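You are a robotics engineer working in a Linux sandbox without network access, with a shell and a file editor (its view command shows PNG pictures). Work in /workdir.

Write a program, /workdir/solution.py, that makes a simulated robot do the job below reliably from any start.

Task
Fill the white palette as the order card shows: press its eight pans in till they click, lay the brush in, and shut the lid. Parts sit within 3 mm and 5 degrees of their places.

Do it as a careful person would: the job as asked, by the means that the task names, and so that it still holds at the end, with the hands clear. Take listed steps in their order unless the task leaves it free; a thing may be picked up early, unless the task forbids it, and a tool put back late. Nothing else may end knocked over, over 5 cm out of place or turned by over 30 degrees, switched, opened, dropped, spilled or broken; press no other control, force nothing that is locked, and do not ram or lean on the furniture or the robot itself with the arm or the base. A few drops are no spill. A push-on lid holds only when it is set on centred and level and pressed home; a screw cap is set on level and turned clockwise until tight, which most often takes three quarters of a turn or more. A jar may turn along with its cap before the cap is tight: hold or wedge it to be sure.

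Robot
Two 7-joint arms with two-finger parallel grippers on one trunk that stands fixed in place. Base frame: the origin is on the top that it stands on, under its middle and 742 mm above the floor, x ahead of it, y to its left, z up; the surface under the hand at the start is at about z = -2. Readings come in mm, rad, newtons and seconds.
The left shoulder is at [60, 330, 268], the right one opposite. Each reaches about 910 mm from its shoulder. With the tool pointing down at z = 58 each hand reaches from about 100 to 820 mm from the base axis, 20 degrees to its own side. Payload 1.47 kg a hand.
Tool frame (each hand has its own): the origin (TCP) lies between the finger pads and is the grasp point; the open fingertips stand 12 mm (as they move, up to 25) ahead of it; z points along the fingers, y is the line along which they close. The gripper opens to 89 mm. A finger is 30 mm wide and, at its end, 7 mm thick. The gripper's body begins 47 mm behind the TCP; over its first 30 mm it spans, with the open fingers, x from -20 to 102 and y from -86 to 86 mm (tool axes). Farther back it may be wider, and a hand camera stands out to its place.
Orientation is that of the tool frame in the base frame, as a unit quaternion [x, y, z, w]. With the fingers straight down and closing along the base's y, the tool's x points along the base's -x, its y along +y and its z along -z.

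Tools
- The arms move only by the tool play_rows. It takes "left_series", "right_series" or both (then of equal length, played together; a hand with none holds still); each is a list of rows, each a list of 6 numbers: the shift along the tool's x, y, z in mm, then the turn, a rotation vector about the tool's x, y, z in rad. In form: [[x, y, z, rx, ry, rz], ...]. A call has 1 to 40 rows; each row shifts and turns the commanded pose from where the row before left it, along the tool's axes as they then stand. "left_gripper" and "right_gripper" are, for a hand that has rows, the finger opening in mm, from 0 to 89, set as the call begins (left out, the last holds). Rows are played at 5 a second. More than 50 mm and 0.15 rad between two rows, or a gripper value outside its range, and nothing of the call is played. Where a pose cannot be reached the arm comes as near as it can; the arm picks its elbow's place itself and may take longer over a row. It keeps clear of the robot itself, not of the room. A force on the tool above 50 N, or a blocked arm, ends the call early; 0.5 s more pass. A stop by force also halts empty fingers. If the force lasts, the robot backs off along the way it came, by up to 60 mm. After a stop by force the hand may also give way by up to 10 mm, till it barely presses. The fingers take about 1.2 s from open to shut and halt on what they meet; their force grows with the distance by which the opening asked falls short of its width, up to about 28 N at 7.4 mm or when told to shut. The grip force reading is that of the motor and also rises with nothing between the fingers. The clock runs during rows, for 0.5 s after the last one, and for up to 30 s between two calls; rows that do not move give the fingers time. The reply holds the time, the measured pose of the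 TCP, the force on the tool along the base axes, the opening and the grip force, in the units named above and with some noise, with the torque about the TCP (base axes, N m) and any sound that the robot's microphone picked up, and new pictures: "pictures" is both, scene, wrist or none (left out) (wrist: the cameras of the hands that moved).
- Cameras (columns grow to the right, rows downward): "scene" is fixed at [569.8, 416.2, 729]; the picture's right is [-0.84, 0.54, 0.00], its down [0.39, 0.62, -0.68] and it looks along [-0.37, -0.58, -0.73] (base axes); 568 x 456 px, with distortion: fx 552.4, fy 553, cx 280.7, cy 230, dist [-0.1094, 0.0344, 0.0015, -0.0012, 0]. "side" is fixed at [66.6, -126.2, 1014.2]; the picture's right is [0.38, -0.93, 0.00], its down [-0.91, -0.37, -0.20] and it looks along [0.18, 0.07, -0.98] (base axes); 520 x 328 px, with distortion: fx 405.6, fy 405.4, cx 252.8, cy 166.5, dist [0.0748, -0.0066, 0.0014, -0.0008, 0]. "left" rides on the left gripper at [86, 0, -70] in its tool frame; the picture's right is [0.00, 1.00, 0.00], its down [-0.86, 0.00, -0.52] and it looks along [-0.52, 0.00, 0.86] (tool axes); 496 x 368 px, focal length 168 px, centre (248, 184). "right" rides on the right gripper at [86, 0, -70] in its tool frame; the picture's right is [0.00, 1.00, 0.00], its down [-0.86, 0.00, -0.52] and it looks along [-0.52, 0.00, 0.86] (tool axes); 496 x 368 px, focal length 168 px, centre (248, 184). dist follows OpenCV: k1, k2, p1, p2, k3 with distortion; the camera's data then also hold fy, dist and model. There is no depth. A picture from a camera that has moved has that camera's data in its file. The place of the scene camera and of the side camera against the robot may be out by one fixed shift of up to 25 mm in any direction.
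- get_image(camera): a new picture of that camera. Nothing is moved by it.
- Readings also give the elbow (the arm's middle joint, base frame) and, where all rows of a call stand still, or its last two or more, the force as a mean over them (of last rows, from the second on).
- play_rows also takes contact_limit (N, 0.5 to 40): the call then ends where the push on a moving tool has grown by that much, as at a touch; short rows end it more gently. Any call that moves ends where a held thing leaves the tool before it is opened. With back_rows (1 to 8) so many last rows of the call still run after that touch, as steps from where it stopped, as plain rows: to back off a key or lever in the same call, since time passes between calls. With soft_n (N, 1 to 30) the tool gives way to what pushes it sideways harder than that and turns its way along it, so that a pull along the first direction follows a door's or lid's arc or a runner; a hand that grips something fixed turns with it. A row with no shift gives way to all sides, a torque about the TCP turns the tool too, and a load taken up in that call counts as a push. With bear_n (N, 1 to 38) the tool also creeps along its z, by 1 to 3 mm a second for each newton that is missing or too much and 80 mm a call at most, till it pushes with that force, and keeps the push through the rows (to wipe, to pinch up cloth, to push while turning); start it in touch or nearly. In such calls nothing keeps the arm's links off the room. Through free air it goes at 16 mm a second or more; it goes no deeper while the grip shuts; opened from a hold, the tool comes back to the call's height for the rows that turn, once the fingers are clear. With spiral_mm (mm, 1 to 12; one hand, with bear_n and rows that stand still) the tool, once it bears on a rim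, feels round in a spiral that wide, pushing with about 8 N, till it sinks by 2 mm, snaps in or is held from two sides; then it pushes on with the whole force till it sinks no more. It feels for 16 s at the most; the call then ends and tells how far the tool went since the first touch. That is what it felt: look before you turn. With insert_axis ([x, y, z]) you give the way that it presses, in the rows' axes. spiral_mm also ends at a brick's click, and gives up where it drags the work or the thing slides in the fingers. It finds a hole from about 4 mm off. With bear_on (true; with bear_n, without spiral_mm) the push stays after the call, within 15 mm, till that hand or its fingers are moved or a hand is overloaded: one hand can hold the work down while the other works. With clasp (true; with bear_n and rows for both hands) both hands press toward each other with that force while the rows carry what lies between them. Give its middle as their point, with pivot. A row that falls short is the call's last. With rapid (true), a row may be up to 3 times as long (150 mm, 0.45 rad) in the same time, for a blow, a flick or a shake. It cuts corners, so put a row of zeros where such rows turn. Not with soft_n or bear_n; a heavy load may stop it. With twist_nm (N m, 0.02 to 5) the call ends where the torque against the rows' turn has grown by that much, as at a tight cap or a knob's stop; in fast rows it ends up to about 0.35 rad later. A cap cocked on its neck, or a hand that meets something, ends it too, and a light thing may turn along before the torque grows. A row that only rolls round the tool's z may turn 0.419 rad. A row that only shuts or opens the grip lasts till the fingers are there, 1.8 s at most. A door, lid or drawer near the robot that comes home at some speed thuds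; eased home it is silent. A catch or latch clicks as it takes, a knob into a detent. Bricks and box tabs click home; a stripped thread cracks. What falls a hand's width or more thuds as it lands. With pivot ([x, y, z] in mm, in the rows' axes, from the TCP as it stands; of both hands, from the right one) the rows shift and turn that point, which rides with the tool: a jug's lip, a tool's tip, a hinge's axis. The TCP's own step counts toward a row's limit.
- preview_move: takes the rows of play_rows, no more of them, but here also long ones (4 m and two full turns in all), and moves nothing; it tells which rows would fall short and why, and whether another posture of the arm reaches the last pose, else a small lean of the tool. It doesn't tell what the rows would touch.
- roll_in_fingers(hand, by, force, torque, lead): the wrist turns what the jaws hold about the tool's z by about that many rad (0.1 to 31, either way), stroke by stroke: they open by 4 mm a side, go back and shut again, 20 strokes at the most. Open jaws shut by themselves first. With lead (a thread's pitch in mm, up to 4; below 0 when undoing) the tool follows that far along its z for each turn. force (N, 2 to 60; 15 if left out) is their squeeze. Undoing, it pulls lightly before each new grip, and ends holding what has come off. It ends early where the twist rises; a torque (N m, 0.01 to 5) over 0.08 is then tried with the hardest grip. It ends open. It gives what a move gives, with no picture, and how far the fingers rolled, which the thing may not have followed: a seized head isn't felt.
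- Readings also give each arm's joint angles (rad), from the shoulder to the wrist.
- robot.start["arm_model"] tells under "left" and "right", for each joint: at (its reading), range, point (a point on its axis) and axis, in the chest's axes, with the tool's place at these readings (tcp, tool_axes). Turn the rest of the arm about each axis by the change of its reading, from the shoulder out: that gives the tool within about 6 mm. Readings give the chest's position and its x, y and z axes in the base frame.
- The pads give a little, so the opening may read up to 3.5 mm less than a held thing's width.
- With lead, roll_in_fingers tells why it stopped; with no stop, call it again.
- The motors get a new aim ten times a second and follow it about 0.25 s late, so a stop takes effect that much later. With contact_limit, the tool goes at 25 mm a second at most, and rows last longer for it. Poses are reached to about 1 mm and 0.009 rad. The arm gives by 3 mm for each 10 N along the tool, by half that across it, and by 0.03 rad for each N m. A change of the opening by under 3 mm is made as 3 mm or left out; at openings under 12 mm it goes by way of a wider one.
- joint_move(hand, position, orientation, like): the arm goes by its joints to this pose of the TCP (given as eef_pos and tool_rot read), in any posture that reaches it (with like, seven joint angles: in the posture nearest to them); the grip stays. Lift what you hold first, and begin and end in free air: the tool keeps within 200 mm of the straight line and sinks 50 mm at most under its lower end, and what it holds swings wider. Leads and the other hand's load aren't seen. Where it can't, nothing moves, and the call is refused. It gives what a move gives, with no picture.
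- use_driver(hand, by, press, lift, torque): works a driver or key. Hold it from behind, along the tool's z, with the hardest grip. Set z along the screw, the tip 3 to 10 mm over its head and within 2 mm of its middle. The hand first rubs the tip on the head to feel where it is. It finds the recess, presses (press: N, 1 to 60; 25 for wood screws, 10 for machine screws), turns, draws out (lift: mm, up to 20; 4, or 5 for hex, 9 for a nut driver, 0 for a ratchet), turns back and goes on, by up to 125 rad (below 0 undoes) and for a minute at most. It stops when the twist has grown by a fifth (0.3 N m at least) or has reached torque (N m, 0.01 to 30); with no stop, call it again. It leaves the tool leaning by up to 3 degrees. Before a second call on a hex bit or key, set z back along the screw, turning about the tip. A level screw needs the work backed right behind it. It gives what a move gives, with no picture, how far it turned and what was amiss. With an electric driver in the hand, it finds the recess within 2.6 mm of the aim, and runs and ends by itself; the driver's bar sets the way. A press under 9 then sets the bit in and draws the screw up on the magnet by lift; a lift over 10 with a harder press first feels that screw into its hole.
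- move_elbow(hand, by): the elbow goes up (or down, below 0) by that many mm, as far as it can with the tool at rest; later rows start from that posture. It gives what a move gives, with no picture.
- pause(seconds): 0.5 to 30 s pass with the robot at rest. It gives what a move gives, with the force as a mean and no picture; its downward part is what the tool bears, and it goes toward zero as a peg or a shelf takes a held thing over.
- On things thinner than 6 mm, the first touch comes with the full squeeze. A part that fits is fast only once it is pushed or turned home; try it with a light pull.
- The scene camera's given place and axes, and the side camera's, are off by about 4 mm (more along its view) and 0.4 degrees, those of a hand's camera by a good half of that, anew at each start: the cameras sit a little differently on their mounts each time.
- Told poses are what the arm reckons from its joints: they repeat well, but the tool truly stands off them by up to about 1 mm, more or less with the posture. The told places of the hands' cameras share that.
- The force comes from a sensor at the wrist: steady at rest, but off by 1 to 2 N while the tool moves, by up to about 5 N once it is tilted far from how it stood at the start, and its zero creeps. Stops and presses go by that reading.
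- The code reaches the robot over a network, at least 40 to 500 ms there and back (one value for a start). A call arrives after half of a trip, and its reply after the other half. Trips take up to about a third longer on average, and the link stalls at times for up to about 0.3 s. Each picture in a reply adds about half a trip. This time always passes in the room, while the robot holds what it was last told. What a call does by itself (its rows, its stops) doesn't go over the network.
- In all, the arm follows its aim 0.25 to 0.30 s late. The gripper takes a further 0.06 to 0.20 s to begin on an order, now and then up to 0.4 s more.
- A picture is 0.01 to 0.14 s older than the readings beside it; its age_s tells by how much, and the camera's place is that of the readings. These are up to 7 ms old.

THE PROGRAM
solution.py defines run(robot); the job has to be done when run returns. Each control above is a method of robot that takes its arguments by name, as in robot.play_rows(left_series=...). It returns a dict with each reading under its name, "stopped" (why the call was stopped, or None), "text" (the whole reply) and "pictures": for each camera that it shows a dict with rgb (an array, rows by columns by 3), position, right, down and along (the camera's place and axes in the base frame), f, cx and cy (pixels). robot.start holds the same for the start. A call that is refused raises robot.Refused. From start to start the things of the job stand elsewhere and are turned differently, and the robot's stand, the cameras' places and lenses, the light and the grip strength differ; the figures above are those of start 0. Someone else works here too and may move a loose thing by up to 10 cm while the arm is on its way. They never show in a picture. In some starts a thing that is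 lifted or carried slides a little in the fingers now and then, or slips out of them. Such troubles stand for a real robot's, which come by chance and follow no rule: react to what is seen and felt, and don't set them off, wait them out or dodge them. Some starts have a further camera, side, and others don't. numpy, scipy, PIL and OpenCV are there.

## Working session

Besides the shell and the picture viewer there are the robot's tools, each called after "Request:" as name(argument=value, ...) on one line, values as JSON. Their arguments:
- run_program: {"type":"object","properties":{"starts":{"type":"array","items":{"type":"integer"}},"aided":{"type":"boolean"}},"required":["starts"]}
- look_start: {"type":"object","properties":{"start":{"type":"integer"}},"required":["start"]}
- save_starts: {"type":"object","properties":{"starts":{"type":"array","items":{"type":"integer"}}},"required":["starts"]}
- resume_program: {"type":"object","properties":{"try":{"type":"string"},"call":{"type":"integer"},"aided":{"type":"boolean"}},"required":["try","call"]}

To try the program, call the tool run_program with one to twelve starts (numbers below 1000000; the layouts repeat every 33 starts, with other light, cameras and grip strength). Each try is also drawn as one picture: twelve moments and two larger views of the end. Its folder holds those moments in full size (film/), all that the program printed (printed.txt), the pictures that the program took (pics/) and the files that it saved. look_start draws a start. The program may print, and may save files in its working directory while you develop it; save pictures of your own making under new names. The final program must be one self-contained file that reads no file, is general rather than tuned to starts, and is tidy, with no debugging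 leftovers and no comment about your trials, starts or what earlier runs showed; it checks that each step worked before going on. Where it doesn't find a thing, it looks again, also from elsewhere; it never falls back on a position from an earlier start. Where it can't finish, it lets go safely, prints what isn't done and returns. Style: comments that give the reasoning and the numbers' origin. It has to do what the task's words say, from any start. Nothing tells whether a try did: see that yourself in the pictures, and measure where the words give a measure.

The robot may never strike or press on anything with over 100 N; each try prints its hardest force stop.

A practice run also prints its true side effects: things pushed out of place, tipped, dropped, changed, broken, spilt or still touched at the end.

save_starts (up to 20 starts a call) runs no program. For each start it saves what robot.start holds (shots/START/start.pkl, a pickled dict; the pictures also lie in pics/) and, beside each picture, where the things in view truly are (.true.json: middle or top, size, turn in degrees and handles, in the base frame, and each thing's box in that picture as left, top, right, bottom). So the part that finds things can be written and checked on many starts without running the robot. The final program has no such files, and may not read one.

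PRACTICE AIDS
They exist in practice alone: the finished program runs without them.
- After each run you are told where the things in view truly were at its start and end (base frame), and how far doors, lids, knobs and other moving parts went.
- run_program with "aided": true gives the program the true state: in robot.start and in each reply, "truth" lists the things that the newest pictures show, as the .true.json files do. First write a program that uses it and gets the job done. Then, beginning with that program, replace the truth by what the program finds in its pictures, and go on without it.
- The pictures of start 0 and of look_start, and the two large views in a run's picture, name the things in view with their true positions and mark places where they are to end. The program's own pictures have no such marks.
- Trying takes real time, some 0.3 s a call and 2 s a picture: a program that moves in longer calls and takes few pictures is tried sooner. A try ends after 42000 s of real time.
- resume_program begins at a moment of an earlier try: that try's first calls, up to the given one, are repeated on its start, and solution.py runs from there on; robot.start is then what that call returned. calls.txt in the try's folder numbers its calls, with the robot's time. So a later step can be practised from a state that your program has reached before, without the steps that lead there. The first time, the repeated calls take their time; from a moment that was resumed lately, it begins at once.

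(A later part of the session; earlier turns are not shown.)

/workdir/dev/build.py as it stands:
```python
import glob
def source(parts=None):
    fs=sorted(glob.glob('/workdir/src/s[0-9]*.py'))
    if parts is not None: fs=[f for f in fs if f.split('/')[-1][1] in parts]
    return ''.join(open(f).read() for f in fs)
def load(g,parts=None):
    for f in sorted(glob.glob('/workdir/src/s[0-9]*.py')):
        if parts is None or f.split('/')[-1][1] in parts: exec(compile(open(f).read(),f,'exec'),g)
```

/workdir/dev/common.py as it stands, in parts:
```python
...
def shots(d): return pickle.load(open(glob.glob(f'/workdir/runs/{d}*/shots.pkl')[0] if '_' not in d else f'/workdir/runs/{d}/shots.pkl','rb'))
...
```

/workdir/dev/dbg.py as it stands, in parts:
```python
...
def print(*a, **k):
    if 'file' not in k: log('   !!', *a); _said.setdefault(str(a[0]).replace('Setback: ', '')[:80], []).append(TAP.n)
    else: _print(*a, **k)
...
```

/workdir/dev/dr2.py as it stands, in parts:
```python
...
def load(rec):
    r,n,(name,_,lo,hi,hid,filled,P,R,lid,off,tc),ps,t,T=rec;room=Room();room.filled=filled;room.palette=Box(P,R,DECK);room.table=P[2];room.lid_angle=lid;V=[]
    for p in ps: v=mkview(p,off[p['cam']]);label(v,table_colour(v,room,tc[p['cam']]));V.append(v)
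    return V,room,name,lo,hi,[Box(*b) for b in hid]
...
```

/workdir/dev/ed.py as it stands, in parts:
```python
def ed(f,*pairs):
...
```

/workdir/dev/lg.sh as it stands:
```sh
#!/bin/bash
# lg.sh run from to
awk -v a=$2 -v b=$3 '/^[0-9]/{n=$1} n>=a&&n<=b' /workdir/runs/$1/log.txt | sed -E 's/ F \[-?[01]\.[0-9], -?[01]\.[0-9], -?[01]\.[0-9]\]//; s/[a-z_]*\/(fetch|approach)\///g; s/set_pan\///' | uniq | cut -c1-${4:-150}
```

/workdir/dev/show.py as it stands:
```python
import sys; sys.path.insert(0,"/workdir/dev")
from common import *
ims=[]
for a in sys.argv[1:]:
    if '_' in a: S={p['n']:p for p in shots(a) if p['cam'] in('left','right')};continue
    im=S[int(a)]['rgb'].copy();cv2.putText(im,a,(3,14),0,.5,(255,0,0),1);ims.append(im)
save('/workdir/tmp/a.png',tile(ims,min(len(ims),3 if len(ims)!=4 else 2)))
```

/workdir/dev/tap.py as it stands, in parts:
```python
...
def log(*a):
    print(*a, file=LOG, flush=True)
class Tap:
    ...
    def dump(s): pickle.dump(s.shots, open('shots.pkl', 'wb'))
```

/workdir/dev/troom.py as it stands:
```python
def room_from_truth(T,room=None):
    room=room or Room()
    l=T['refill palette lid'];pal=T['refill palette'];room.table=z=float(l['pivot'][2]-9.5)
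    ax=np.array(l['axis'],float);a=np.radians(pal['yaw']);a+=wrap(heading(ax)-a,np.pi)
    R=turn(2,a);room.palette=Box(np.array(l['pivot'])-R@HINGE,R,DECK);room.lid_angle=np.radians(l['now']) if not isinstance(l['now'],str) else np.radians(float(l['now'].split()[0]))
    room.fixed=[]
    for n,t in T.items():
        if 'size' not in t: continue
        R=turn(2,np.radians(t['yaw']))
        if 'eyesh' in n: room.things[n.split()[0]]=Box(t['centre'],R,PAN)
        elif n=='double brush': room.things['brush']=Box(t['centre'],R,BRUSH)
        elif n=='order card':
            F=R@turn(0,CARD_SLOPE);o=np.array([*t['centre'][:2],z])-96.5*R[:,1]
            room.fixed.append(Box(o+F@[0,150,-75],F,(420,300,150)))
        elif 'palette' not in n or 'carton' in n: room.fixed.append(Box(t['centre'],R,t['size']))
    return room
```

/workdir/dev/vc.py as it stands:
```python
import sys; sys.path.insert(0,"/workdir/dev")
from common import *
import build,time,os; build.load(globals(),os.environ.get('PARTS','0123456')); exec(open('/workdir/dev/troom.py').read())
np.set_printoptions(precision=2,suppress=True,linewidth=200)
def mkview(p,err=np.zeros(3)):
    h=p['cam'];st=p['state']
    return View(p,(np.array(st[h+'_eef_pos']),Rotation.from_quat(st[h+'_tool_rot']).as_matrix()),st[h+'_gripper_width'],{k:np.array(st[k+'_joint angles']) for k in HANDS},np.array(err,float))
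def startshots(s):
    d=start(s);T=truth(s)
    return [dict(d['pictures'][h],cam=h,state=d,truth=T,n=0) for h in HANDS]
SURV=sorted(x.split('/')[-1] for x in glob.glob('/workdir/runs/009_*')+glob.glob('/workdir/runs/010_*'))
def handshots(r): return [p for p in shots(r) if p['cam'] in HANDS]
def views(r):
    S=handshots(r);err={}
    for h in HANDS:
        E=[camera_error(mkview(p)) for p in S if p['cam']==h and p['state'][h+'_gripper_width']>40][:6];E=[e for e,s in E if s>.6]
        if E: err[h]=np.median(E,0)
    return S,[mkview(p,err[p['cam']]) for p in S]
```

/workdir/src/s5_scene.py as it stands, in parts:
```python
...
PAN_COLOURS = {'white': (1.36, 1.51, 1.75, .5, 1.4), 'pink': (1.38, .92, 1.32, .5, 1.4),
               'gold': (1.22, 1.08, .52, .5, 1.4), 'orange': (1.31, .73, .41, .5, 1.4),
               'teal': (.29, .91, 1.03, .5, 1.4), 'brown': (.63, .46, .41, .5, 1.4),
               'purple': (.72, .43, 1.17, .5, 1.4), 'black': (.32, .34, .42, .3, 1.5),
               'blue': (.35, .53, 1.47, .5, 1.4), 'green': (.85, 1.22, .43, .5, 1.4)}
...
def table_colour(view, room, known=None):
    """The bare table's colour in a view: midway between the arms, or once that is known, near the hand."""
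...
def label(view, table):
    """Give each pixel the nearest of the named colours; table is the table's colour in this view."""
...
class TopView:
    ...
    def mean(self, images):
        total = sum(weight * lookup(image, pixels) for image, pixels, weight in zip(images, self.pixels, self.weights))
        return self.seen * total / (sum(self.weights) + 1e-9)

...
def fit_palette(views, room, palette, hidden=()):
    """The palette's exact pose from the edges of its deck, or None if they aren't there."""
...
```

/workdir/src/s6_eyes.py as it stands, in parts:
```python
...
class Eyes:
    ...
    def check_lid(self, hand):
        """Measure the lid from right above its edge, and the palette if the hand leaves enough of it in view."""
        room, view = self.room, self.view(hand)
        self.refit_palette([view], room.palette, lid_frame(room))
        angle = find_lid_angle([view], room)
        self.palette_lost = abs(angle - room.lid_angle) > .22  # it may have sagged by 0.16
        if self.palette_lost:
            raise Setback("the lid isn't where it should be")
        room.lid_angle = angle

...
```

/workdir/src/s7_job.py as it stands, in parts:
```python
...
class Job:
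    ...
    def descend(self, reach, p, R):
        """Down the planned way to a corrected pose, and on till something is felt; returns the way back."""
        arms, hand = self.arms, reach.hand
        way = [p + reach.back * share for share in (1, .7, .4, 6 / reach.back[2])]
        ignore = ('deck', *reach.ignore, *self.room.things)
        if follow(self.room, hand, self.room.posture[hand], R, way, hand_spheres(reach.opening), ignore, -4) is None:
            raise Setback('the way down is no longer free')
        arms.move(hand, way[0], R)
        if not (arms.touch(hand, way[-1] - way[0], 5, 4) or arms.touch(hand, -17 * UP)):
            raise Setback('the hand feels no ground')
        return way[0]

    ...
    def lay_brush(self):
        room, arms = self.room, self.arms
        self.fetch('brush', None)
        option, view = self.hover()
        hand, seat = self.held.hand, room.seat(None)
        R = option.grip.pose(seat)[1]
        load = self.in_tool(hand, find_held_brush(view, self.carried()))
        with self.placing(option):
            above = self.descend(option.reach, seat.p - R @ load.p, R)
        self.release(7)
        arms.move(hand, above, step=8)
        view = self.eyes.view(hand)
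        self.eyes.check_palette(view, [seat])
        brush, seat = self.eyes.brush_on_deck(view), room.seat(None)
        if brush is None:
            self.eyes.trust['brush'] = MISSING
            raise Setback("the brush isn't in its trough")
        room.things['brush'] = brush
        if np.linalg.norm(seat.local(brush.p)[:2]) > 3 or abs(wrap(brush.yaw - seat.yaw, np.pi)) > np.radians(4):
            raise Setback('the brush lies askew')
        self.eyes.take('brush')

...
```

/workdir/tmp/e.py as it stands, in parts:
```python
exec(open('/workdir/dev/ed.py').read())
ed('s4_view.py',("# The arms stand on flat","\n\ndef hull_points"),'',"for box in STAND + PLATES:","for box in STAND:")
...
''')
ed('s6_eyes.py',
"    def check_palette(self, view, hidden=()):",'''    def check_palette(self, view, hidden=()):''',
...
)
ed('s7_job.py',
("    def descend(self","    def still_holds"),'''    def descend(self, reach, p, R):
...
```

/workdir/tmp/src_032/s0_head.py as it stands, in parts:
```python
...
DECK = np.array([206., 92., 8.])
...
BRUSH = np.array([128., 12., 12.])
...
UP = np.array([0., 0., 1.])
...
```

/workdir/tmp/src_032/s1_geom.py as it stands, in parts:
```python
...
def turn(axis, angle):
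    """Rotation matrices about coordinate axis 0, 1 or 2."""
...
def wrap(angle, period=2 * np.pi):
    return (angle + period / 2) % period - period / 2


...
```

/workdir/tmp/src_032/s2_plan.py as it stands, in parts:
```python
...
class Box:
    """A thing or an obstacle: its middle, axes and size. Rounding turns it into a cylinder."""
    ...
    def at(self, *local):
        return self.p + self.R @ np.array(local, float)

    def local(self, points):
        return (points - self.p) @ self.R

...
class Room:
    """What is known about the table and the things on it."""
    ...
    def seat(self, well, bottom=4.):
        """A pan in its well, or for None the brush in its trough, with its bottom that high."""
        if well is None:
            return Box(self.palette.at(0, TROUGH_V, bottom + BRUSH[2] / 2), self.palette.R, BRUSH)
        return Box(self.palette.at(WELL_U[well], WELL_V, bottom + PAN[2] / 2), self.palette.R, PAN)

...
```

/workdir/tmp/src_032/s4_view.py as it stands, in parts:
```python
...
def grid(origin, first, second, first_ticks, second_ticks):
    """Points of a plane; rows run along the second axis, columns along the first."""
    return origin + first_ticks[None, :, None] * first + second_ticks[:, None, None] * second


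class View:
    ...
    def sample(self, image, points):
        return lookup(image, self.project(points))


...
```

```bash
cd /workdir && for r in 032_start187 032_start193 031_start179 032_start184 027_start17; do echo == $r; grep "# plan brush" runs/$r/log.txt | tail -1; grep -B2 -A9 "held brush" runs/$r/log.txt | tail -12| cut -c1-140; done
```

```text
== 032_start187
   # plan brush c1.15 l q0 t-0.25 s0 final open26 lid 128 0.1s
390 lay_brush/hover get_image l
   # palette [313.28 140.87  -4.05] -263.7 moved [-0.55  0.64  1.99] err [-0.2  0.5  2.5]
   # held brush shift 0.25 [292. 131.  44.] err [-1.   0.6  0.2] -0deg tilt 0
391 729.6 lay_brush/descend l [291.9, 125.8, 70.4] F [0.1, -0.7, -0.3] w 12.0
392 732.3 lay_brush/descend/touch l [292.1, 135.0, 36.6] F [0.1, -0.6, -0.2] w 12.0
393 734.5 lay_brush/descend/touch l [292.3, 134.9, 29.8] F [0.2, -0.6, 0.3] w 12.0 TOUCH
394 735.8 lay_brush/release/set_opening l [291.3, 134.3, 29.4] F [-0.2, -0.8, -0.1] w 18.8
395 737.8 lay_brush l [292.4, 126.0, 69.4] F [0.0, -0.6, -0.3] w 18.8
396 lay_brush get_image l
   # palette [313.67 141.14  -4.86] -263.66 moved [ 0.23 -0.42 -0.81] err [-0.   0.   1.6]
   # on deck ('[292. 137.   5.] err [0.9 0.1 1.1] 0deg tilt 6', array([-1.8, 22.2, 10. ]))
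   # lidplan 6 ('left', 0.23, 0, array([ 0.,  0., -1.])) 0.1s
== 032_start193
   # plan brush c0.80 l q2 t-0.25 s0 final open26 lid 131 0.1s
340 lay_brush/hover get_image l
   # palette [355.69 116.44   1.88] -182.93 moved [-1.48  0.85  2.55] err [-0.3  0.5  2.4]
   # held brush shift -1.25 [363.  95.  49.] err [1.1 0.2 0.2] 1deg tilt 22
341 547.8 lay_brush/descend l [365.5, 93.1, 76.2] F [-0.3, 0.4, 0.0] w 12.0
342 550.3 lay_brush/descend/touch l [357.5, 93.9, 42.3] F [-0.2, 0.3, 0.0] w 12.0
343 552.4 lay_brush/descend/touch l [357.2, 94.4, 35.3] F [-1.0, 0.3, 0.4] w 12.0 TOUCH
344 553.8 lay_brush/release/set_opening l [357.5, 93.9, 35.4] F [-0.4, 0.0, -0.1] w 18.5
345 555.6 lay_brush l [365.5, 93.3, 75.6] F [-0.1, 0.5, 0.2] w 18.5
346 lay_brush get_image l
   # palette [355.32 116.32   1.99] -182.77 moved [0.36 0.14 0.1 ] err [-0.1  0.6  2.5]
   # on deck ('[357.  94.  12.] err [-0.4  0.3  2. ] 0deg tilt 21', array([-2.4, 21.9, 10. ]))
   # lidplan 6 ('left', 0.32, 0, array([ 0.,  0., -1.])) 0.1s
== 031_start179
   # plan brush c0.68 r q2 t-0.25 s0 final open26 lid 130 0.1s
312 lay_brush/hover get_image r
   # palette [ 315.25 -246.33   -6.6 ] 35.66 moved [-0.64 -0.82 -1.19] err [-0.8 -0.8 -0.1]
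   # held brush shift 0.25 [ 309. -222.   45.] err [1.3 0.4 0. ] -0deg tilt 1
313 540.0 lay_brush/descend r [312.3, -220.6, 67.3] F [-0.7, 0.8, 0.0] w 12.0
314 542.5 lay_brush/descend/touch r [304.5, -226.0, 33.8] F [-0.6, 0.9, 0.0] w 12.0
315 544.2 lay_brush/descend/touch r [305.8, -225.7, 29.4] F [-0.8, 0.9, 0.1] w 12.0 TOUCH
316 545.8 lay_brush/release/set_opening r [305.8, -225.7, 29.4] F [-0.7, 1.0, 0.0] w 18.9
317 547.5 lay_brush r [311.8, -220.3, 67.9] F [-0.7, 0.7, -0.1] w 18.9
318 lay_brush get_image r
   # palette [ 315.57 -244.89   -4.23] 35.7 moved [1.1  0.98 2.37] err [0.3 0.1 2.3]
   # on deck ('[ 305. -227.    6.] err [-0.6 -0.4  1.8] -1deg tilt 1', array([ 1.8, 21.1, 10. ]))
   # lidplan 6 ('right', 0.29, 0, array([ 0.,  0., -1.])) 0.1s
== 032_start184
   # plan brush c1.38 l q0 t0.25 s0 final open26 lid 127 0.1s
280 lay_brush/hover get_image l
   # palette [269.67 209.61  -3.84] -92.69 moved [ 0.38 -0.51  0.23] err [-0.4 -0.4 -0.3]
   # held brush shift 0.75 [292. 201.  47.] err [-0.2  0.8 -0.1] 0deg tilt 10
281 552.2 lay_brush/descend l [292.0, 195.7, 69.0] F [0.1, -0.1, -0.2] w 12.0
282 555.0 lay_brush/descend/touch l [292.0, 204.4, 36.2] F [0.0, -0.3, -0.1] w 12.0
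283 557.4 lay_brush/descend/touch l [292.0, 203.9, 30.9] F [-0.3, 0.1, 0.7] w 11.5 TOUCH
284 559.5 lay_brush/release/set_opening l [291.6, 204.2, 30.9] F [-0.3, -0.4, -0.1] w 18.9
285 561.4 lay_brush l [290.9, 195.6, 70.1] F [-0.1, -0.5, -0.2] w 18.9
286 lay_brush get_image l
   # palette [269.56 209.37  -3.25] -92.68 moved [ 0.24 -0.1   0.59] err [-0.2 -0.5  0.2]
   # on deck ('[290. 207.   7.] err [-0.3  1.6  0.7] 0deg tilt 15', array([ 1.6, 21. , 10. ]))
   # lidplan 6 ('left', 0.2, 0, array([ 0.,  0., -1.])) 0.1s
== 027_start17
   # plan brush c1.46 r q2 t0.25 s0 final open26 lid 131 0.3s
994 lay_brush/_h/hover get_image r
   # palette [268.61 145.04  -6.21] -247.99 moved [-0.51 -0.12 -0.22] err [ 0.  -1.1  1.3]
   # held brush shift -0.50 [244. 144.  44.] err [-0.2 -0.3  1.4] 0deg tilt 44
995 1989.7 lay_brush/descend r [243.1, 148.4, 67.5] F [1.0, -0.9, -1.4] w 11.6
996 1992.2 lay_brush/descend/touch r [246.2, 141.1, 34.2] F [1.0, -0.7, -1.6] w 11.6
997 1994.1 lay_brush/descend/touch r [246.1, 140.8, 29.3] F [1.1, -0.7, -1.3] w 11.6 TOUCH
998 1995.4 lay_brush/release/set_opening r [245.9, 140.7, 29.2] F [1.0, -0.9, -1.3] w 18.9
999 1997.1 lay_brush r [242.7, 148.7, 67.8] F [0.9, -1.1, -1.6] w 18.9
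1000 lay_brush get_image r
   # palette [268.68 144.74  -6.52] -248.01 moved [-0.3   0.05 -0.31] err [-0.3 -1.1  1. ]
   # on deck ('[246. 139.   3.] err [ 0.4 -0.5  0.5] -0deg tilt 45', array([ 2.6, 23. , 10. ]))
   # lidplan 6 ('right', 0.32, -45, array([ 0.,  0., -1.])) 0.3s
```

```bash
cd /workdir && python - <<'E'
exec(open('/workdir/dev/ed.py').read())
ed('s7_job.py','''        way = [p + reach.back * share for share in (1, .7, .4, 6 / reach.back[2])]
''','''        # The last 6 mm go straight down, so that a wrong height doesn't shift the hand. Empty fingers
        # leave a slanted way there and end a little short; a load has to land right on its spot.
        way = [p + reach.back * share for share in (1, .7, .4)]
        way.append(p + 6 * (UP if self.held else reach.back / reach.back[2]))
''',"[:2]) > 3 or abs(wrap(brush.yaw","[:2]) > 2.5 or abs(wrap(brush.yaw")
ed('s6_eyes.py',"> .22  # it may have sagged by 0.16","> .3  # it may have sagged by 0.16, and views err by 0.1")
E
dev/mk.sh
```

```text
2244 solution.py
```

Request:
run_program(starts=[194,187,193,192,20], aided=true)

```text
start 194: the program ran to its end; ended at 677 s after 388 calls; force stops 0; side effects: none; picture: runs/033_start194/film.png
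truly, at the start (base frame, mm): refill palette middle [269.0, -105.0, 0.0], turned -178.0 degrees; double brush middle [244.0, -485.0, 2.0], turned -94.0 degrees; white eyeshadow pan middle [274.0, -280.0, -1.0], turned 29.0 degrees; pink eyeshadow pan middle [118.0, -115.0, -1.0], turned -71.0 degrees; gold eyeshadow pan middle [269.0, 216.0, -1.0], turned 138.0 degrees; orange eyeshadow pan middle [49.0, -103.0, -1.0], turned -143.0 degrees; teal eyeshadow pan middle [242.0, 64.0, -1.0], turned 49.0 degrees; brown eyeshadow pan middle [262.0, -214.0, -1.0], turned 82.0 degrees; purple eyeshadow pan middle [393.0, -321.0, -1.0], turned 47.0 degrees; black eyeshadow pan middle [139.0, 88.0, -1.0], turned -58.0 degrees; carton of brushes middle [539.0, -577.0, 39.0], turned -76.0 degrees; green eyeshadow pan middle [272.0, -373.0, -1.0], turned -85.0 degrees; order card middle [590.0, -138.0, 126.0], turned -86.0 degrees; refill palette lid middle [273.0, -186.0, 37.0], turned to 125.8 degrees (shut 0.0, open 135.0); brush stand middle [250.0, -526.0, 1.0], turned 28.0 degrees; blue eyeshadow pan middle [177.0, 22.0, -1.0], turned -88.0 degrees
truly, at the end (base frame, mm): refill palette middle [269.0, -105.0, 0.0], turned -178.0 degrees; double brush middle [271.0, -127.0, 4.0], turned 2.0 degrees; white eyeshadow pan middle [352.0, -79.0, 3.0], turned 2.0 degrees; pink eyeshadow pan middle [328.0, -80.0, 3.0], turned -178.0 degrees; gold eyeshadow pan middle [304.0, -81.0, 3.0], turned -178.0 degrees; orange eyeshadow pan middle [280.0, -82.0, 3.0], turned 2.0 degrees; teal eyeshadow pan middle [256.0, -83.0, 3.0], turned 2.0 degrees; brown eyeshadow pan middle [232.0, -84.0, 3.0], turned 2.0 degrees; purple eyeshadow pan middle [208.0, -85.0, 3.0], turned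 -178.0 degrees; black eyeshadow pan middle [184.0, -86.0, 3.0], turned 2.0 degrees; blotter cup middle [168.0, 833.0, 39.0], turned -67.0 degrees; brush stand middle [250.0, -526.0, 1.0], turned 28.0 degrees
truly, parts that move: refill palette lid turns from 0 (shut) to 135 (open) degrees: 125.8 at the start, -0 to 129.2 on the way, -0 at the end
the hand is stopped on its way to the gold one [29]; The palette is filled and shut. [388];
time 676.7 cpu 33

start 187: the program ran to its end; ended at 790 s after 426 calls; force stops 0; side effects: none; picture: runs/033_start187/film.png
truly, at the start (base frame, mm): refill palette middle [314.0, 142.0, 0.0], turned 97.0 degrees; double brush middle [400.0, -119.0, 0.0], turned 169.0 degrees; white eyeshadow pan middle [67.0, -123.0, -1.0], turned -55.0 degrees; pink eyeshadow pan middle [169.0, 404.0, -1.0], turned 90.0 degrees; gold eyeshadow pan middle [326.0, 491.0, -1.0], turned 118.0 degrees; orange eyeshadow pan middle [192.0, 13.0, -1.0], turned -26.0 degrees; teal eyeshadow pan middle [194.0, 230.0, -1.0], turned -67.0 degrees; brown eyeshadow pan middle [148.0, 298.0, -1.0], turned 157.0 degrees; purple eyeshadow pan middle [124.0, 44.0, -1.0], turned -19.0 degrees; black eyeshadow pan middle [219.0, 174.0, -1.0], turned -146.0 degrees; order card middle [538.0, 186.0, 126.0], turned -90.0 degrees; green eyeshadow pan middle [260.0, -43.0, -1.0], turned -88.0 degrees; refill palette lid middle [234.0, 132.0, 37.0], turned to 125.8 degrees (shut 0.0, open 135.0); carton of empty palettes middle [530.0, 646.0, 49.0], turned -94.0 degrees; carton of brushes middle [514.0, -264.0, 39.0], turned -79.0 degrees; brush stand middle [235.0, -153.0, 1.0], turned 0.0 degrees
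truly, at the end (base frame, mm): refill palette middle [314.0, 142.0, 0.0], turned 97.0 degrees; double brush middle [292.0, 137.0, 4.0], turned -84.0 degrees; white eyeshadow pan middle [347.0, 61.0, 3.0], turned 97.0 degrees; pink eyeshadow pan middle [344.0, 85.0, 3.0], turned -83.0 degrees; gold eyeshadow pan middle [341.0, 109.0, 3.0], turned 97.0 degrees; orange eyeshadow pan middle [338.0, 133.0, 3.0], turned 97.0 degrees; teal eyeshadow pan middle [335.0, 157.0, 3.0], turned 97.0 degrees; brown eyeshadow pan middle [332.0, 181.0, 3.0], turned -83.0 degrees; purple eyeshadow pan middle [329.0, 204.0, 3.0], turned 97.0 degrees; black eyeshadow pan middle [326.0, 228.0, 3.0], turned 97.0 degrees; blotter cup middle [238.0, 1167.0, 39.0], turned -70.0 degrees
truly, parts that move: refill palette lid turns from 0 (shut) to 135 (open) degrees: 125.8 at the start, -0 to 130.8 on the way, -0 at the end
The palette is filled and shut. [426];
time 789.7 cpu 48

start 193: the program ran to its end; ended at 636 s after 399 calls; force stops 0; side effects: none; picture: runs/033_start193/film.png
truly, at the start (base frame, mm): refill palette middle [355.0, 116.0, 6.0], turned 177.0 degrees; double brush middle [226.0, -3.0, 9.0], turned 6.0 degrees; white eyeshadow pan middle [46.0, -171.0, 5.0], turned -116.0 degrees; pink eyeshadow pan middle [175.0, 175.0, 5.0], turned 43.0 degrees; gold eyeshadow pan middle [427.0, 227.0, 5.0], turned -22.0 degrees; orange eyeshadow pan middle [173.0, 58.0, 5.0], turned 79.0 degrees; teal eyeshadow pan middle [326.0, 258.0, 5.0], turned -32.0 degrees; brown eyeshadow pan middle [288.0, -304.0, 5.0], turned 82.0 degrees; purple eyeshadow pan middle [296.0, 6.0, 5.0], turned -146.0 degrees; black eyeshadow pan middle [188.0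, 419.0, 5.0], turned -49.0 degrees; order card middle [618.0, 56.0, 132.0], turned -100.0 degrees; refill palette lid middle [351.0, 36.0, 42.0], turned to 125.8 degrees (shut 0.0, open 135.0); carton of empty palettes middle [620.0, 460.0, 55.0], turned -103.0 degrees; green eyeshadow pan middle [252.0, -181.0, 5.0], turned -97.0 degrees; blue eyeshadow pan middle [244.0, 225.0, 5.0], turned -100.0 degrees
truly, at the end (base frame, mm): refill palette middle [355.0, 117.0, 6.0], turned 177.0 degrees; double brush middle [356.0, 94.0, 9.0], turned 177.0 degrees; white eyeshadow pan middle [440.0, 135.0, 9.0], turned 177.0 degrees; pink eyeshadow pan middle [416.0, 136.0, 9.0], turned 177.0 degrees; gold eyeshadow pan middle [392.0, 137.0, 9.0], turned -3.0 degrees; orange eyeshadow pan middle [369.0, 138.0, 9.0], turned 177.0 degrees; teal eyeshadow pan middle [345.0, 140.0, 9.0], turned -3.0 degrees; brown eyeshadow pan middle [321.0, 141.0, 9.0], turned 177.0 degrees; purple eyeshadow pan middle [297.0, 142.0, 9.0], turned -3.0 degrees; black eyeshadow pan middle [273.0, 143.0, 9.0], turned -3.0 degrees
truly, parts that move: refill palette lid turns from 0 (shut) to 135 (open) degrees: 125.8 at the start, -0 to 134.2 on the way, -0 at the end
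The palette is filled and shut. [399];
time 636.0 cpu 31

start 192: the program ran to its end; ended at 643 s after 390 calls; force stops 0; side effects: none; picture: runs/033_start192/film.png
truly, at the start (base frame, mm): refill palette middle [319.0, 142.0, 1.0], turned 169.0 degrees; double brush middle [360.0, -81.0, 1.0], turned -89.0 degrees; white eyeshadow pan middle [221.0, 284.0, 0.0], turned -47.0 degrees; pink eyeshadow pan middle [294.0, 468.0, 0.0], turned -121.0 degrees; gold eyeshadow pan middle [147.0, 128.0, 0.0], turned -141.0 degrees; orange eyeshadow pan middle [65.0, -100.0, 0.0], turned -175.0 degrees; teal eyeshadow pan middle [306.0, 404.0, 0.0], turned -108.0 degrees; brown eyeshadow pan middle [111.0, 63.0, 0.0], turned 152.0 degrees; purple eyeshadow pan middle [188.0, -20.0, 0.0], turned -166.0 degrees; black eyeshadow pan middle [181.0, 479.0, 0.0], turned 141.0 degrees; order card middle [623.0, 206.0, 128.0], turned -97.0 degrees; refill palette lid middle [304.0, 63.0, 38.0], turned to 125.8 degrees (shut 0.0, open 135.0); green eyeshadow pan middle [252.0, -28.0, 0.0], turned -96.0 degrees; brush stand middle [211.0, -133.0, 3.0], turned -8.0 degrees; carton of brushes middle [473.0, -283.0, 40.0], turned -87.0 degrees
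truly, at the end (base frame, mm): refill palette middle [321.0, 143.0, 1.0], turned 169.0 degrees; double brush middle [317.0, 121.0, 5.0], turned 169.0 degrees; white eyeshadow pan middle [408.0, 149.0, 4.0], turned 169.0 degrees; pink eyeshadow pan middle [384.0, 154.0, 4.0], turned 168.0 degrees; gold eyeshadow pan middle [361.0, 158.0, 4.0], turned -12.0 degrees; orange eyeshadow pan middle [337.0, 163.0, 4.0], turned 169.0 degrees; teal eyeshadow pan middle [314.0, 168.0, 4.0], turned 169.0 degrees; brown eyeshadow pan middle [290.0, 172.0, 4.0], turned 169.0 degrees; purple eyeshadow pan middle [267.0, 177.0, 4.0], turned 169.0 degrees; black eyeshadow pan middle [243.0, 182.0, 4.0], turned 169.0 degrees
truly, parts that move: refill palette lid turns from 0 (shut) to 135 (open) degrees: 125.8 at the start, -0 to 132 on the way, -0 at the end
The palette is filled and shut. [390];
time 643.1 cpu 39

start 20: the program ran to its end; ended at 753 s after 429 calls; force stops 0; side effects: none; picture: runs/033_start20/film.png
truly, at the start (base frame, mm): refill palette middle [205.0, 140.0, 5.0], turned 95.0 degrees; double brush middle [256.0, -227.0, 5.0], turned -143.0 degrees; white eyeshadow pan middle [60.0, 67.0, 4.0], turned -95.0 degrees; pink eyeshadow pan middle [177.0, 455.0, 4.0], turned 140.0 degrees; gold eyeshadow pan middle [214.0, 367.0, 4.0], turned -39.0 degrees; orange eyeshadow pan middle [387.0, 260.0, 4.0], turned 146.0 degrees; teal eyeshadow pan middle [329.0, 525.0, 4.0], turned -55.0 degrees; brown eyeshadow pan middle [346.0, 32.0, 4.0], turned 111.0 degrees; purple eyeshadow pan middle [101.0, 122.0, 4.0], turned -174.0 degrees; black eyeshadow pan middle [-21.0, 391.0, 4.0], turned -27.0 degrees; order card middle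 [574.0, 165.0, 132.0], turned -87.0 degrees; carton of brushes middle [548.0, -192.0, 44.0], turned -72.0 degrees; green eyeshadow pan middle [268.0, -4.0, 4.0], turned -81.0 degrees; brush stand middle [257.0, -116.0, 7.0], turned 7.0 degrees; refill palette lid middle [125.0, 132.0, 42.0], turned to 125.8 degrees (shut 0.0, open 135.0)
truly, at the end (base frame, mm): refill palette middle [205.0, 140.0, 5.0], turned 95.0 degrees; double brush middle [183.0, 138.0, 9.0], turned -85.0 degrees; white eyeshadow pan middle [236.0, 58.0, 9.0], turned -85.0 degrees; pink eyeshadow pan middle [233.0, 82.0, 9.0], turned 95.0 degrees; gold eyeshadow pan middle [231.0, 106.0, 9.0], turned -85.0 degrees; orange eyeshadow pan middle [229.0, 130.0, 9.0], turned 95.0 degrees; teal eyeshadow pan middle [227.0, 154.0, 9.0], turned -85.0 degrees; brown eyeshadow pan middle [225.0, 178.0, 9.0], turned 95.0 degrees; purple eyeshadow pan middle [222.0, 202.0, 9.0], turned 95.0 degrees; black eyeshadow pan middle [220.0, 225.0, 9.0], turned -85.0 degrees; blotter cup middle [94.0, 1194.0, 44.0], turned -63.0 degrees; carton of empty palettes middle [449.0, 713.0, 54.0], turned -87.0 degrees
truly, parts that move: refill palette lid turns from 0 (shut) to 135 (open) degrees: 125.8 at the start, -0 to 129 on the way, -0 at the end
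stopped (right hand): the held thing left the tool; the commanded pose is now th [329]; The palette is filled and shut. [429];
time 752.6 cpu 56
```

```bash
cd /workdir && for r in 033_start187 ; do echo == $r; grep "# plan brush" runs/$r/log.txt | tail -1; grep -B12 -A11 "held brush" runs/$r/log.txt | tail -24| cut -c1-140; done; grep -h "on deck" runs/033*/log.txt; grep "# palette" runs/033_start187/log.txt | cut -c1-120; dev/lg.sh 033_start194 24 40; python dev/show.py 033_start187 $(grep "lay_brush.*get_image" runs/033_start187/log.txt | tail -2 | cut -d' ' -f1)
```

```text
== 033_start187
   # plan brush c1.13 l q0 t-0.25 s0 final open26 lid 127 0.1s
386 711.6 _brush/fetch/approach/travel/<genexpr>/swing l [392.7, -118.6, 63.2] F [-0.2, -0.4, -0.1] w 0.0 [ 1.    0.43 -0.04  2.05 -0.32  0.
387 713.2 lay_brush/fetch/approach/set_opening l [392.7, -118.5, 63.2] F [-0.1, -0.5, -0.1] w 25.9
388 lay_brush/fetch/lies_as_planned/inspect get_image l
389 714.7 lay_brush/fetch/pick/descend l [391.2, -117.8, 64.2] F [-0.2, -0.3, -0.3] w 25.9
390 717.3 lay_brush/fetch/pick/descend/touch l [398.9, -119.0, 30.7] F [-0.1, -0.7, -0.2] w 25.9
391 719.7 lay_brush/fetch/pick/descend/touch l [399.1, -119.5, 22.1] F [-0.1, -0.5, 0.3] w 25.9 TOUCH
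392 720.7 lay_brush/fetch/pick l [399.0, -119.6, 25.3] F [-0.1, -0.5, -0.3] w 25.9
393 722.3 lay_brush/fetch/pick/set_opening l [399.0, -119.5, 25.1] F [-0.1, -0.5, -0.2] w 12.0
394 724.0 lay_brush/fetch/pick l [390.4, -117.3, 63.5] F [-0.1, -0.7, -0.3] w 12.0
395 726.8 _brush/hover/approach/travel/<genexpr>/swing l [292.8, 128.9, 69.2] F [-0.1, -0.3, -0.5] w 12.0 [ 0.24 -0.11  0.57  2.64 -0.13  0.
396 lay_brush/hover get_image l
   # palette [313.59 141.58  -4.08] -263.3 moved [0.53 0.35 2.16] err [0.1 0.1 2.4]
   # held brush shift -0.25 [292. 132.  44.] err [-2.6 -0.2 -0.9] -0deg tilt 3
397 728.6 lay_brush/descend l [292.8, 126.4, 69.3] F [0.1, -0.7, -0.5] w 12.0
398 731.2 lay_brush/descend/touch l [291.2, 136.4, 37.3] F [-0.1, -0.7, -0.4] w 12.0
399 733.6 lay_brush/descend/touch l [292.2, 136.1, 28.4] F [0.2, -0.5, -0.4] w 12.0 TOUCH
400 735.1 lay_brush/release/set_opening l [292.2, 136.1, 28.5] F [0.1, -0.6, -0.4] w 18.8
401 737.1 lay_brush l [292.9, 126.7, 70.3] F [0.0, -0.5, -0.1] w 18.8
402 lay_brush get_image l
   # palette [314.21 141.56  -5.46] -263.39 moved [-0.09 -0.62 -1.38] err [ 0.1 -0.5  1. ]
   # on deck ('[292. 139.   5.] err [ 1.5 -0.4  0.5] 0deg tilt 15', array([-0.5, 22.1, 10. ]))
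   # lidplan 6 ('left', 0.2, 0, array([ 0.,  0., -1.])) 0.1s
   # lidplan 6 ('left', 0.2, 0, array([ 0.,  0., -1.])) 0.1s
403 739.2 shut_lid/swing_lid/approach/set_opening l [292.9, 126.7, 70.0] F [0.0, -0.7, 0.0] w 0.0
   # on deck ('[292. 139.   5.] err [ 1.5 -0.4  0.5] 0deg tilt 15', array([-0.5, 22.1, 10. ]))
   # on deck ('[317. 122.   6.] err [ 0.6 -1.3  1.1] 0deg tilt 3', array([-0.8, 21.8, 10. ]))
   # on deck ('[356.  95.   9.] err [-0.3  0.7  0.5] 1deg tilt 135', array([-0.7, 22.7, 10. ]))
   # on deck ('[ 271. -127.    5.] err [ 0.5 -0.5  0.8] 0deg tilt 15', array([-1.1, 22.7, 10. ]))
   # on deck ('[183. 138.   9.] err [ 0.1 -0.1  0.3] 0deg tilt 3', array([-0.4, 22.8, 10. ]))
   # palette [312.57 142.59  -5.1 ] -263.19 moved [ 0.21 -0.38 -0.1 ] err [1.1 1.  1.4]
   # palette [314.08 142.68  -6.22] -263.37 moved [-0.09 -1.51 -1.12] err [ 1.2 -0.5  0.3]
   # palette [314.06 142.6   -6.6 ] -263.38 moved [-0.07  0.03 -0.38] err [ 1.1 -0.5 -0.1]
   # palette [314.06 142.12  -6.62] -263.35 moved [-0.48  0.06 -0.03] err [ 0.6 -0.4 -0.1]
   # palette [314.13 142.45  -6.26] -263.33 moved [ 0.32 -0.11  0.37] err [ 0.9 -0.6  0.2]
   # palette [314.16 142.48  -6.09] -263.21 moved [ 0.03 -0.03  0.16] err [ 0.9 -0.6  0.4]
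   # palette [314.21 142.54  -6.09] -263.25 moved [ 0.05 -0.06  0.01] err [ 0.9 -0.7  0.4]
   # palette [313.79 141.99  -5.38] -263.1 moved [-0.5   0.48  0.71] err [ 0.3 -0.2  1.1]
   # palette [313.76 142.23  -5.38] -263.34 moved [ 0.24 -0.    0.  ] err [ 0.8 -0.2  1.1]
   # palette [313.98 142.44  -6.7 ] -263.17 moved [ 0.19 -0.24 -1.32] err [ 0.8 -0.4 -0.2]
   # palette [314.21 142.75  -6.33] -263.11 moved [ 0.28 -0.26  0.37] err [ 1.  -0.7  0.2]
   # palette [313.33 142.79  -6.43] -262.97 moved [ 0.14  0.86 -0.1 ] err [1.1 0.2 0.1]
   # palette [313.46 142.5   -6.39] -262.97 moved [-0.31 -0.09  0.05] err [0.8 0.1 0.1]
   # palette [313.58 142.91  -6.47] -263.05 moved [ 0.4  -0.17 -0.09] err [ 1.2 -0.1  0. ]
   # palette [313.67 142.9   -6.05] -262.92 moved [-0.02 -0.08  0.42] err [ 1.1 -0.2  0.4]
   # palette [313.84 142.83  -6.27] -263.31 moved [-0.09 -0.16 -0.21] err [ 1.3 -0.3  0.2]
   # palette [313.94 142.76  -5.83] -263.11 moved [-0.08 -0.09  0.43] err [ 1.1 -0.4  0.7]
   # palette [313.54 142.58  -5.86] -263.19 moved [-0.13  0.42 -0.02] err [1.  0.  0.6]
   # palette [313.75 142.37  -5.83] -263.24 moved [-0.24 -0.18  0.02] err [ 0.8 -0.2  0.7]
   # palette [313.15 142.13  -5.33] -263.39 moved [-0.17  0.62  0.51] err [0.8 0.5 1.2]
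   # palette [313.69 141.62  -5.44] -263.34 moved [-0.57 -0.48 -0.12] err [ 0.2 -0.   1.1]
   # palette [313.69 142.3   -5.49] -263.19 moved [ 0.67 -0.07 -0.05] err [ 0.7 -0.1  1. ]
   # palette [313.78 142.79  -5.56] -263.11 moved [ 0.47 -0.15 -0.06] err [ 1.1 -0.3  0.9]
   # palette [313.71 142.32  -5.54] -263.23 moved [-0.45  0.13  0.02] err [ 0.8 -0.1  1. ]
   # palette [313.82 142.66  -5.57] -263.22 moved [ 0.33 -0.15 -0.03] err [ 1.1 -0.3  0.9]
   # palette [314.   141.09  -6.23] -263.28 moved [-1.58  0.01 -0.67] err [-0.4 -0.3  0.3]
   # palette [313.59 141.58  -4.08] -263.3 moved [0.53 0.35 2.16] err [0.1 0.1 2.4]
   # palette [314.21 141.56  -5.46] -263.39 moved [-0.09 -0.62 -1.38] err [ 0.1 -0.5  1. ]
   # palette [314.16 142.06  -5.37] -263.68 moved [ 0.5  -0.    0.09] err [ 0.8 -0.5  1.1]
   # palette None
24 53.6 approach/travel/<genexpr>/swing r [224.4, 133.5, 59.8] w 48.4 [ 1.2   0.33  0.04  2.15 -0.02  0.66 -1.22]
25 55.8 approach/travel/<genexpr>/swing r [274.1, 212.0, 59.4] w 48.4 [ 1.16  0.58  0.04  1.74 -0.03  0.82 -1.22]
26 fill/lies_as_planned/inspect get_image r
27 57.2 fill/pick/descend r [276.3, 211.5, 59.2] w 48.4
28 59.8 fill/pick/descend/touch r [276.6, 212.0, 24.6] w 48.4
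29 62.1 fill/pick/descend/touch r [276.4, 211.7, 18.2] w 48.4 TOUCH
   !! Setback: the hand is stopped on its way to the gold one
30 63.7 recover/back_off r [276.1, 212.3, 58.6] w 48.4
31 69.2 peer/travel/<genexpr>/swing r [251.3, 281.0, 102.0] w 48.4 [ 1.29  0.71 -0.03  1.4   0.03  1.04  2.79]
32 fill/seek/peer/look_at get_image r
   # plan gold c0.30 l q2 t0.00 s-4 final open48 lid 126 0.3s
33 73.5 approach/park/travel/<genexpr>/swing r [271.8, -187.1, 162.8] w 48.4 [ 0.56 -0.72  0.04  2.84  0.03  1.02  2.76]
34 76.3 approach/park/travel/<genexpr>/swing r [368.7, -515.2, 171.0] w 48.4 [-1.11 -0.23  0.62  2.39 -0.01  1.08  1.4 ]
35 79.2 approach/park/travel/<genexpr>/swing r [63.3, -819.6, 239.5] w 48.4 [-2.83  0.2   1.24  1.94  0.06  1.15 -0.04]
36 80.8 fill/approach/set_opening l [63.9, 819.2, 238.8] w 47.5
37 84.8 approach/travel/<genexpr>/swing l [284.6, 375.8, 103.3] w 47.5 [-0.2  -0.71 -0.    3.02 -0.    0.83 -0.05]
38 86.5 approach/travel/<genexpr>/swing l [274.4, 213.6, 58.4] w 47.5 [ 0.5  -0.44  0.    3.03 -0.    0.56 -0.23]
39 fill/lies_as_planned/inspect get_image l
40 88.1 fill/pick/descend l [270.1, 213.9, 58.4] w 47.5
```

View /workdir/tmp/a.png

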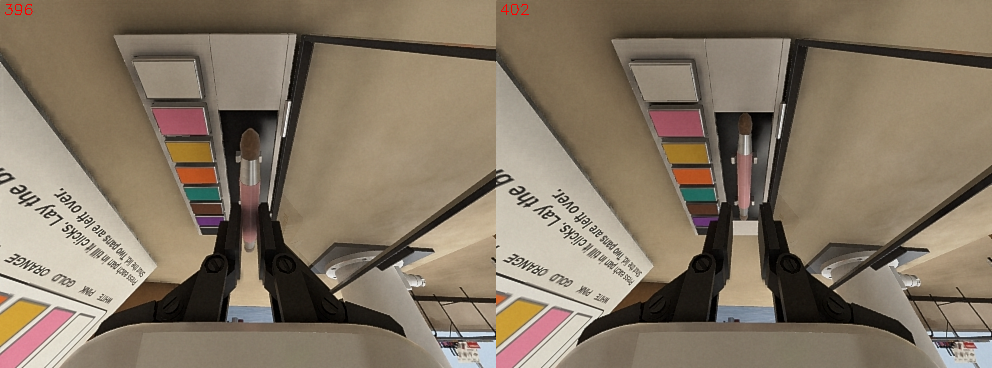

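```bash
cd /workdir && cat > dev/t5.py <<'E'
exec(open('/workdir/dev/vc.py').read())
R=[d.split('/')[-1] for d in sorted(glob.glob('/workdir/runs/0*')) if d.split('/')[-1]>='013' and os.path.exists(d+'/shots.pkl')]
R=[r for r in R if 'tour get_image' in open(f'/workdir/runs/{r}/log.txt').read() and 'on deck (' in open(f'/workdir/runs/{r}/log.txt').read()]
D=[]
for r in R:
    S=handshots(r)
    H=[p for p in S if p.get('held',[0])[0]=='brush'];L=[p for p in S if p['tag'] in('lay_brush',)]
    if not H or not L: continue
    p,q=H[-1],L[-1]
    P=[x for x in S if x['tag'].endswith('tour') and x['cam']==p['cam']][:4];vs=[mkview(x) for x in P];room=Room();room.table=q['pal'][0][2]
    errors,shares=map(np.array,zip(*map(camera_error,vs)));off=np.median(errors[shares>=.8*shares.max()],0);tc=table_colour(min(vs,key=lambda v:np.hypot(*v.p[:2])),room)
    D.append((r,p,q,off,tc,S[-1]['truth']))
pickle.dump(D,open('/workdir/tmp/brush.pkl','wb'))
E
python dev/t5.py; cat > dev/t6.py <<'E'
exec(open('/workdir/dev/vc.py').read())
D=pickle.load(open('/workdir/tmp/brush.pkl','rb'));O=[]
def ends(v,b):
    b=Box(b.p,b.R@turn(2,np.pi*(b.local(v.origin)[0]<0)),BRUSH)
    ticks=np.arange(-70,70,.25);points=grid(b.at(0,0,5),b.R[:,0],b.R[:,1],ticks,np.arange(-2.,2.5))
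    rise=ndimage.gaussian_filter1d(v.sample(v.tones,points)[...,0].mean(0),5,order=1);n=280;i=(rise[:-n]-rise[n:]).argmax()
    return b,ticks[i]+35,ticks[i+n-16+rise[i+n-16:i+n+17].argmin()]-35
for r,p,q,off,tc,T in D:
    room=Room();room.filled=set(range(8));room.table=q['pal'][0][2];o=[]
    v=mkview(p,off);label(v,table_colour(v,room,tc));w=mkview(q,off);label(w,table_colour(w,room,tc))
    b,m,ne=ends(v,Box(p['held'][1],p['held'][2],BRUSH));t=b.local(np.array(p['truth']['double brush']['centre']))
    o+=[-v.R[2,0],-t[0],m-t[0],ne-t[0],t[2]]
    room.palette=Box(*q['pal'][:2],DECK);room.lid_angle=q['pal'][3];room.palette=fit_palette([w],room,room.palette,[Box(*x) for x in q['pal'][4]]) or room.palette
    b,m,ne=ends(w,room.seat(None))
    mid=np.mean([T[c+' eyeshadow pan']['centre'] for c in list(PAN_COLOURS)[:8]],0);t=(np.array(T['double brush']['centre'])-mid)@b.R[:,0]
    o+=[t,m-t,ne-t];O.append(o)
O=np.array(O);print('tilt | held: prior, both, near, dz | true offset | deck: both near')
for k in (-1,0,1):
    s=np.sign(O[:,0].round(1))==k;print(k,s.sum(),O[s].mean(0),O[s].std(0))
    if k:print(O[s])
print(abs(O).max(0))
E
python dev/t6.py
```

```text
tilt | held: prior, both, near, dz | true offset | deck: both near
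-1 4 [-0.25 -0.26  0.55 -0.14 -0.52 -0.97 -0.28 -1.03] [0.   0.54 0.59 0.68 0.57 0.49 0.21 0.21]
[[-0.25 -0.34  0.16 -0.59 -1.43 -1.77  0.02 -0.73]
 [-0.25 -0.92 -0.17 -0.92  0.1  -0.92 -0.33 -1.33]
 [-0.25  0.59  1.34  0.84 -0.52 -0.69 -0.56 -1.06]
 [-0.25 -0.37  0.88  0.13 -0.22 -0.49 -0.26 -1.01]]
0 20 [ 0.   -0.47 -0.35 -0.72 -0.18  0.58 -0.11 -0.63] [0.   1.   0.51 0.46 0.45 0.69 0.46 0.49]
1 5 [ 0.25 -1.45 -1.4  -1.5   0.12  2.78 -0.63 -0.98] [0.   0.82 0.61 0.6  0.41 0.52 0.69 0.59]
[[ 0.25 -0.2  -0.95 -0.95  0.18  2.39 -0.64 -0.89]
 [ 0.25 -1.09 -1.34 -1.59 -0.02  2.1   0.4  -0.1 ]
 [ 0.24 -1.26 -1.01 -1.01 -0.21  3.54 -1.54 -1.79]
 [ 0.25 -2.37 -1.12 -1.37 -0.22  3.19 -0.19 -0.69]
 [ 0.25 -2.35 -2.6  -2.6   0.88  2.7  -1.2  -1.45]]
[0.25 3.05 2.6  2.6  1.43 3.54 1.54 1.79]
```

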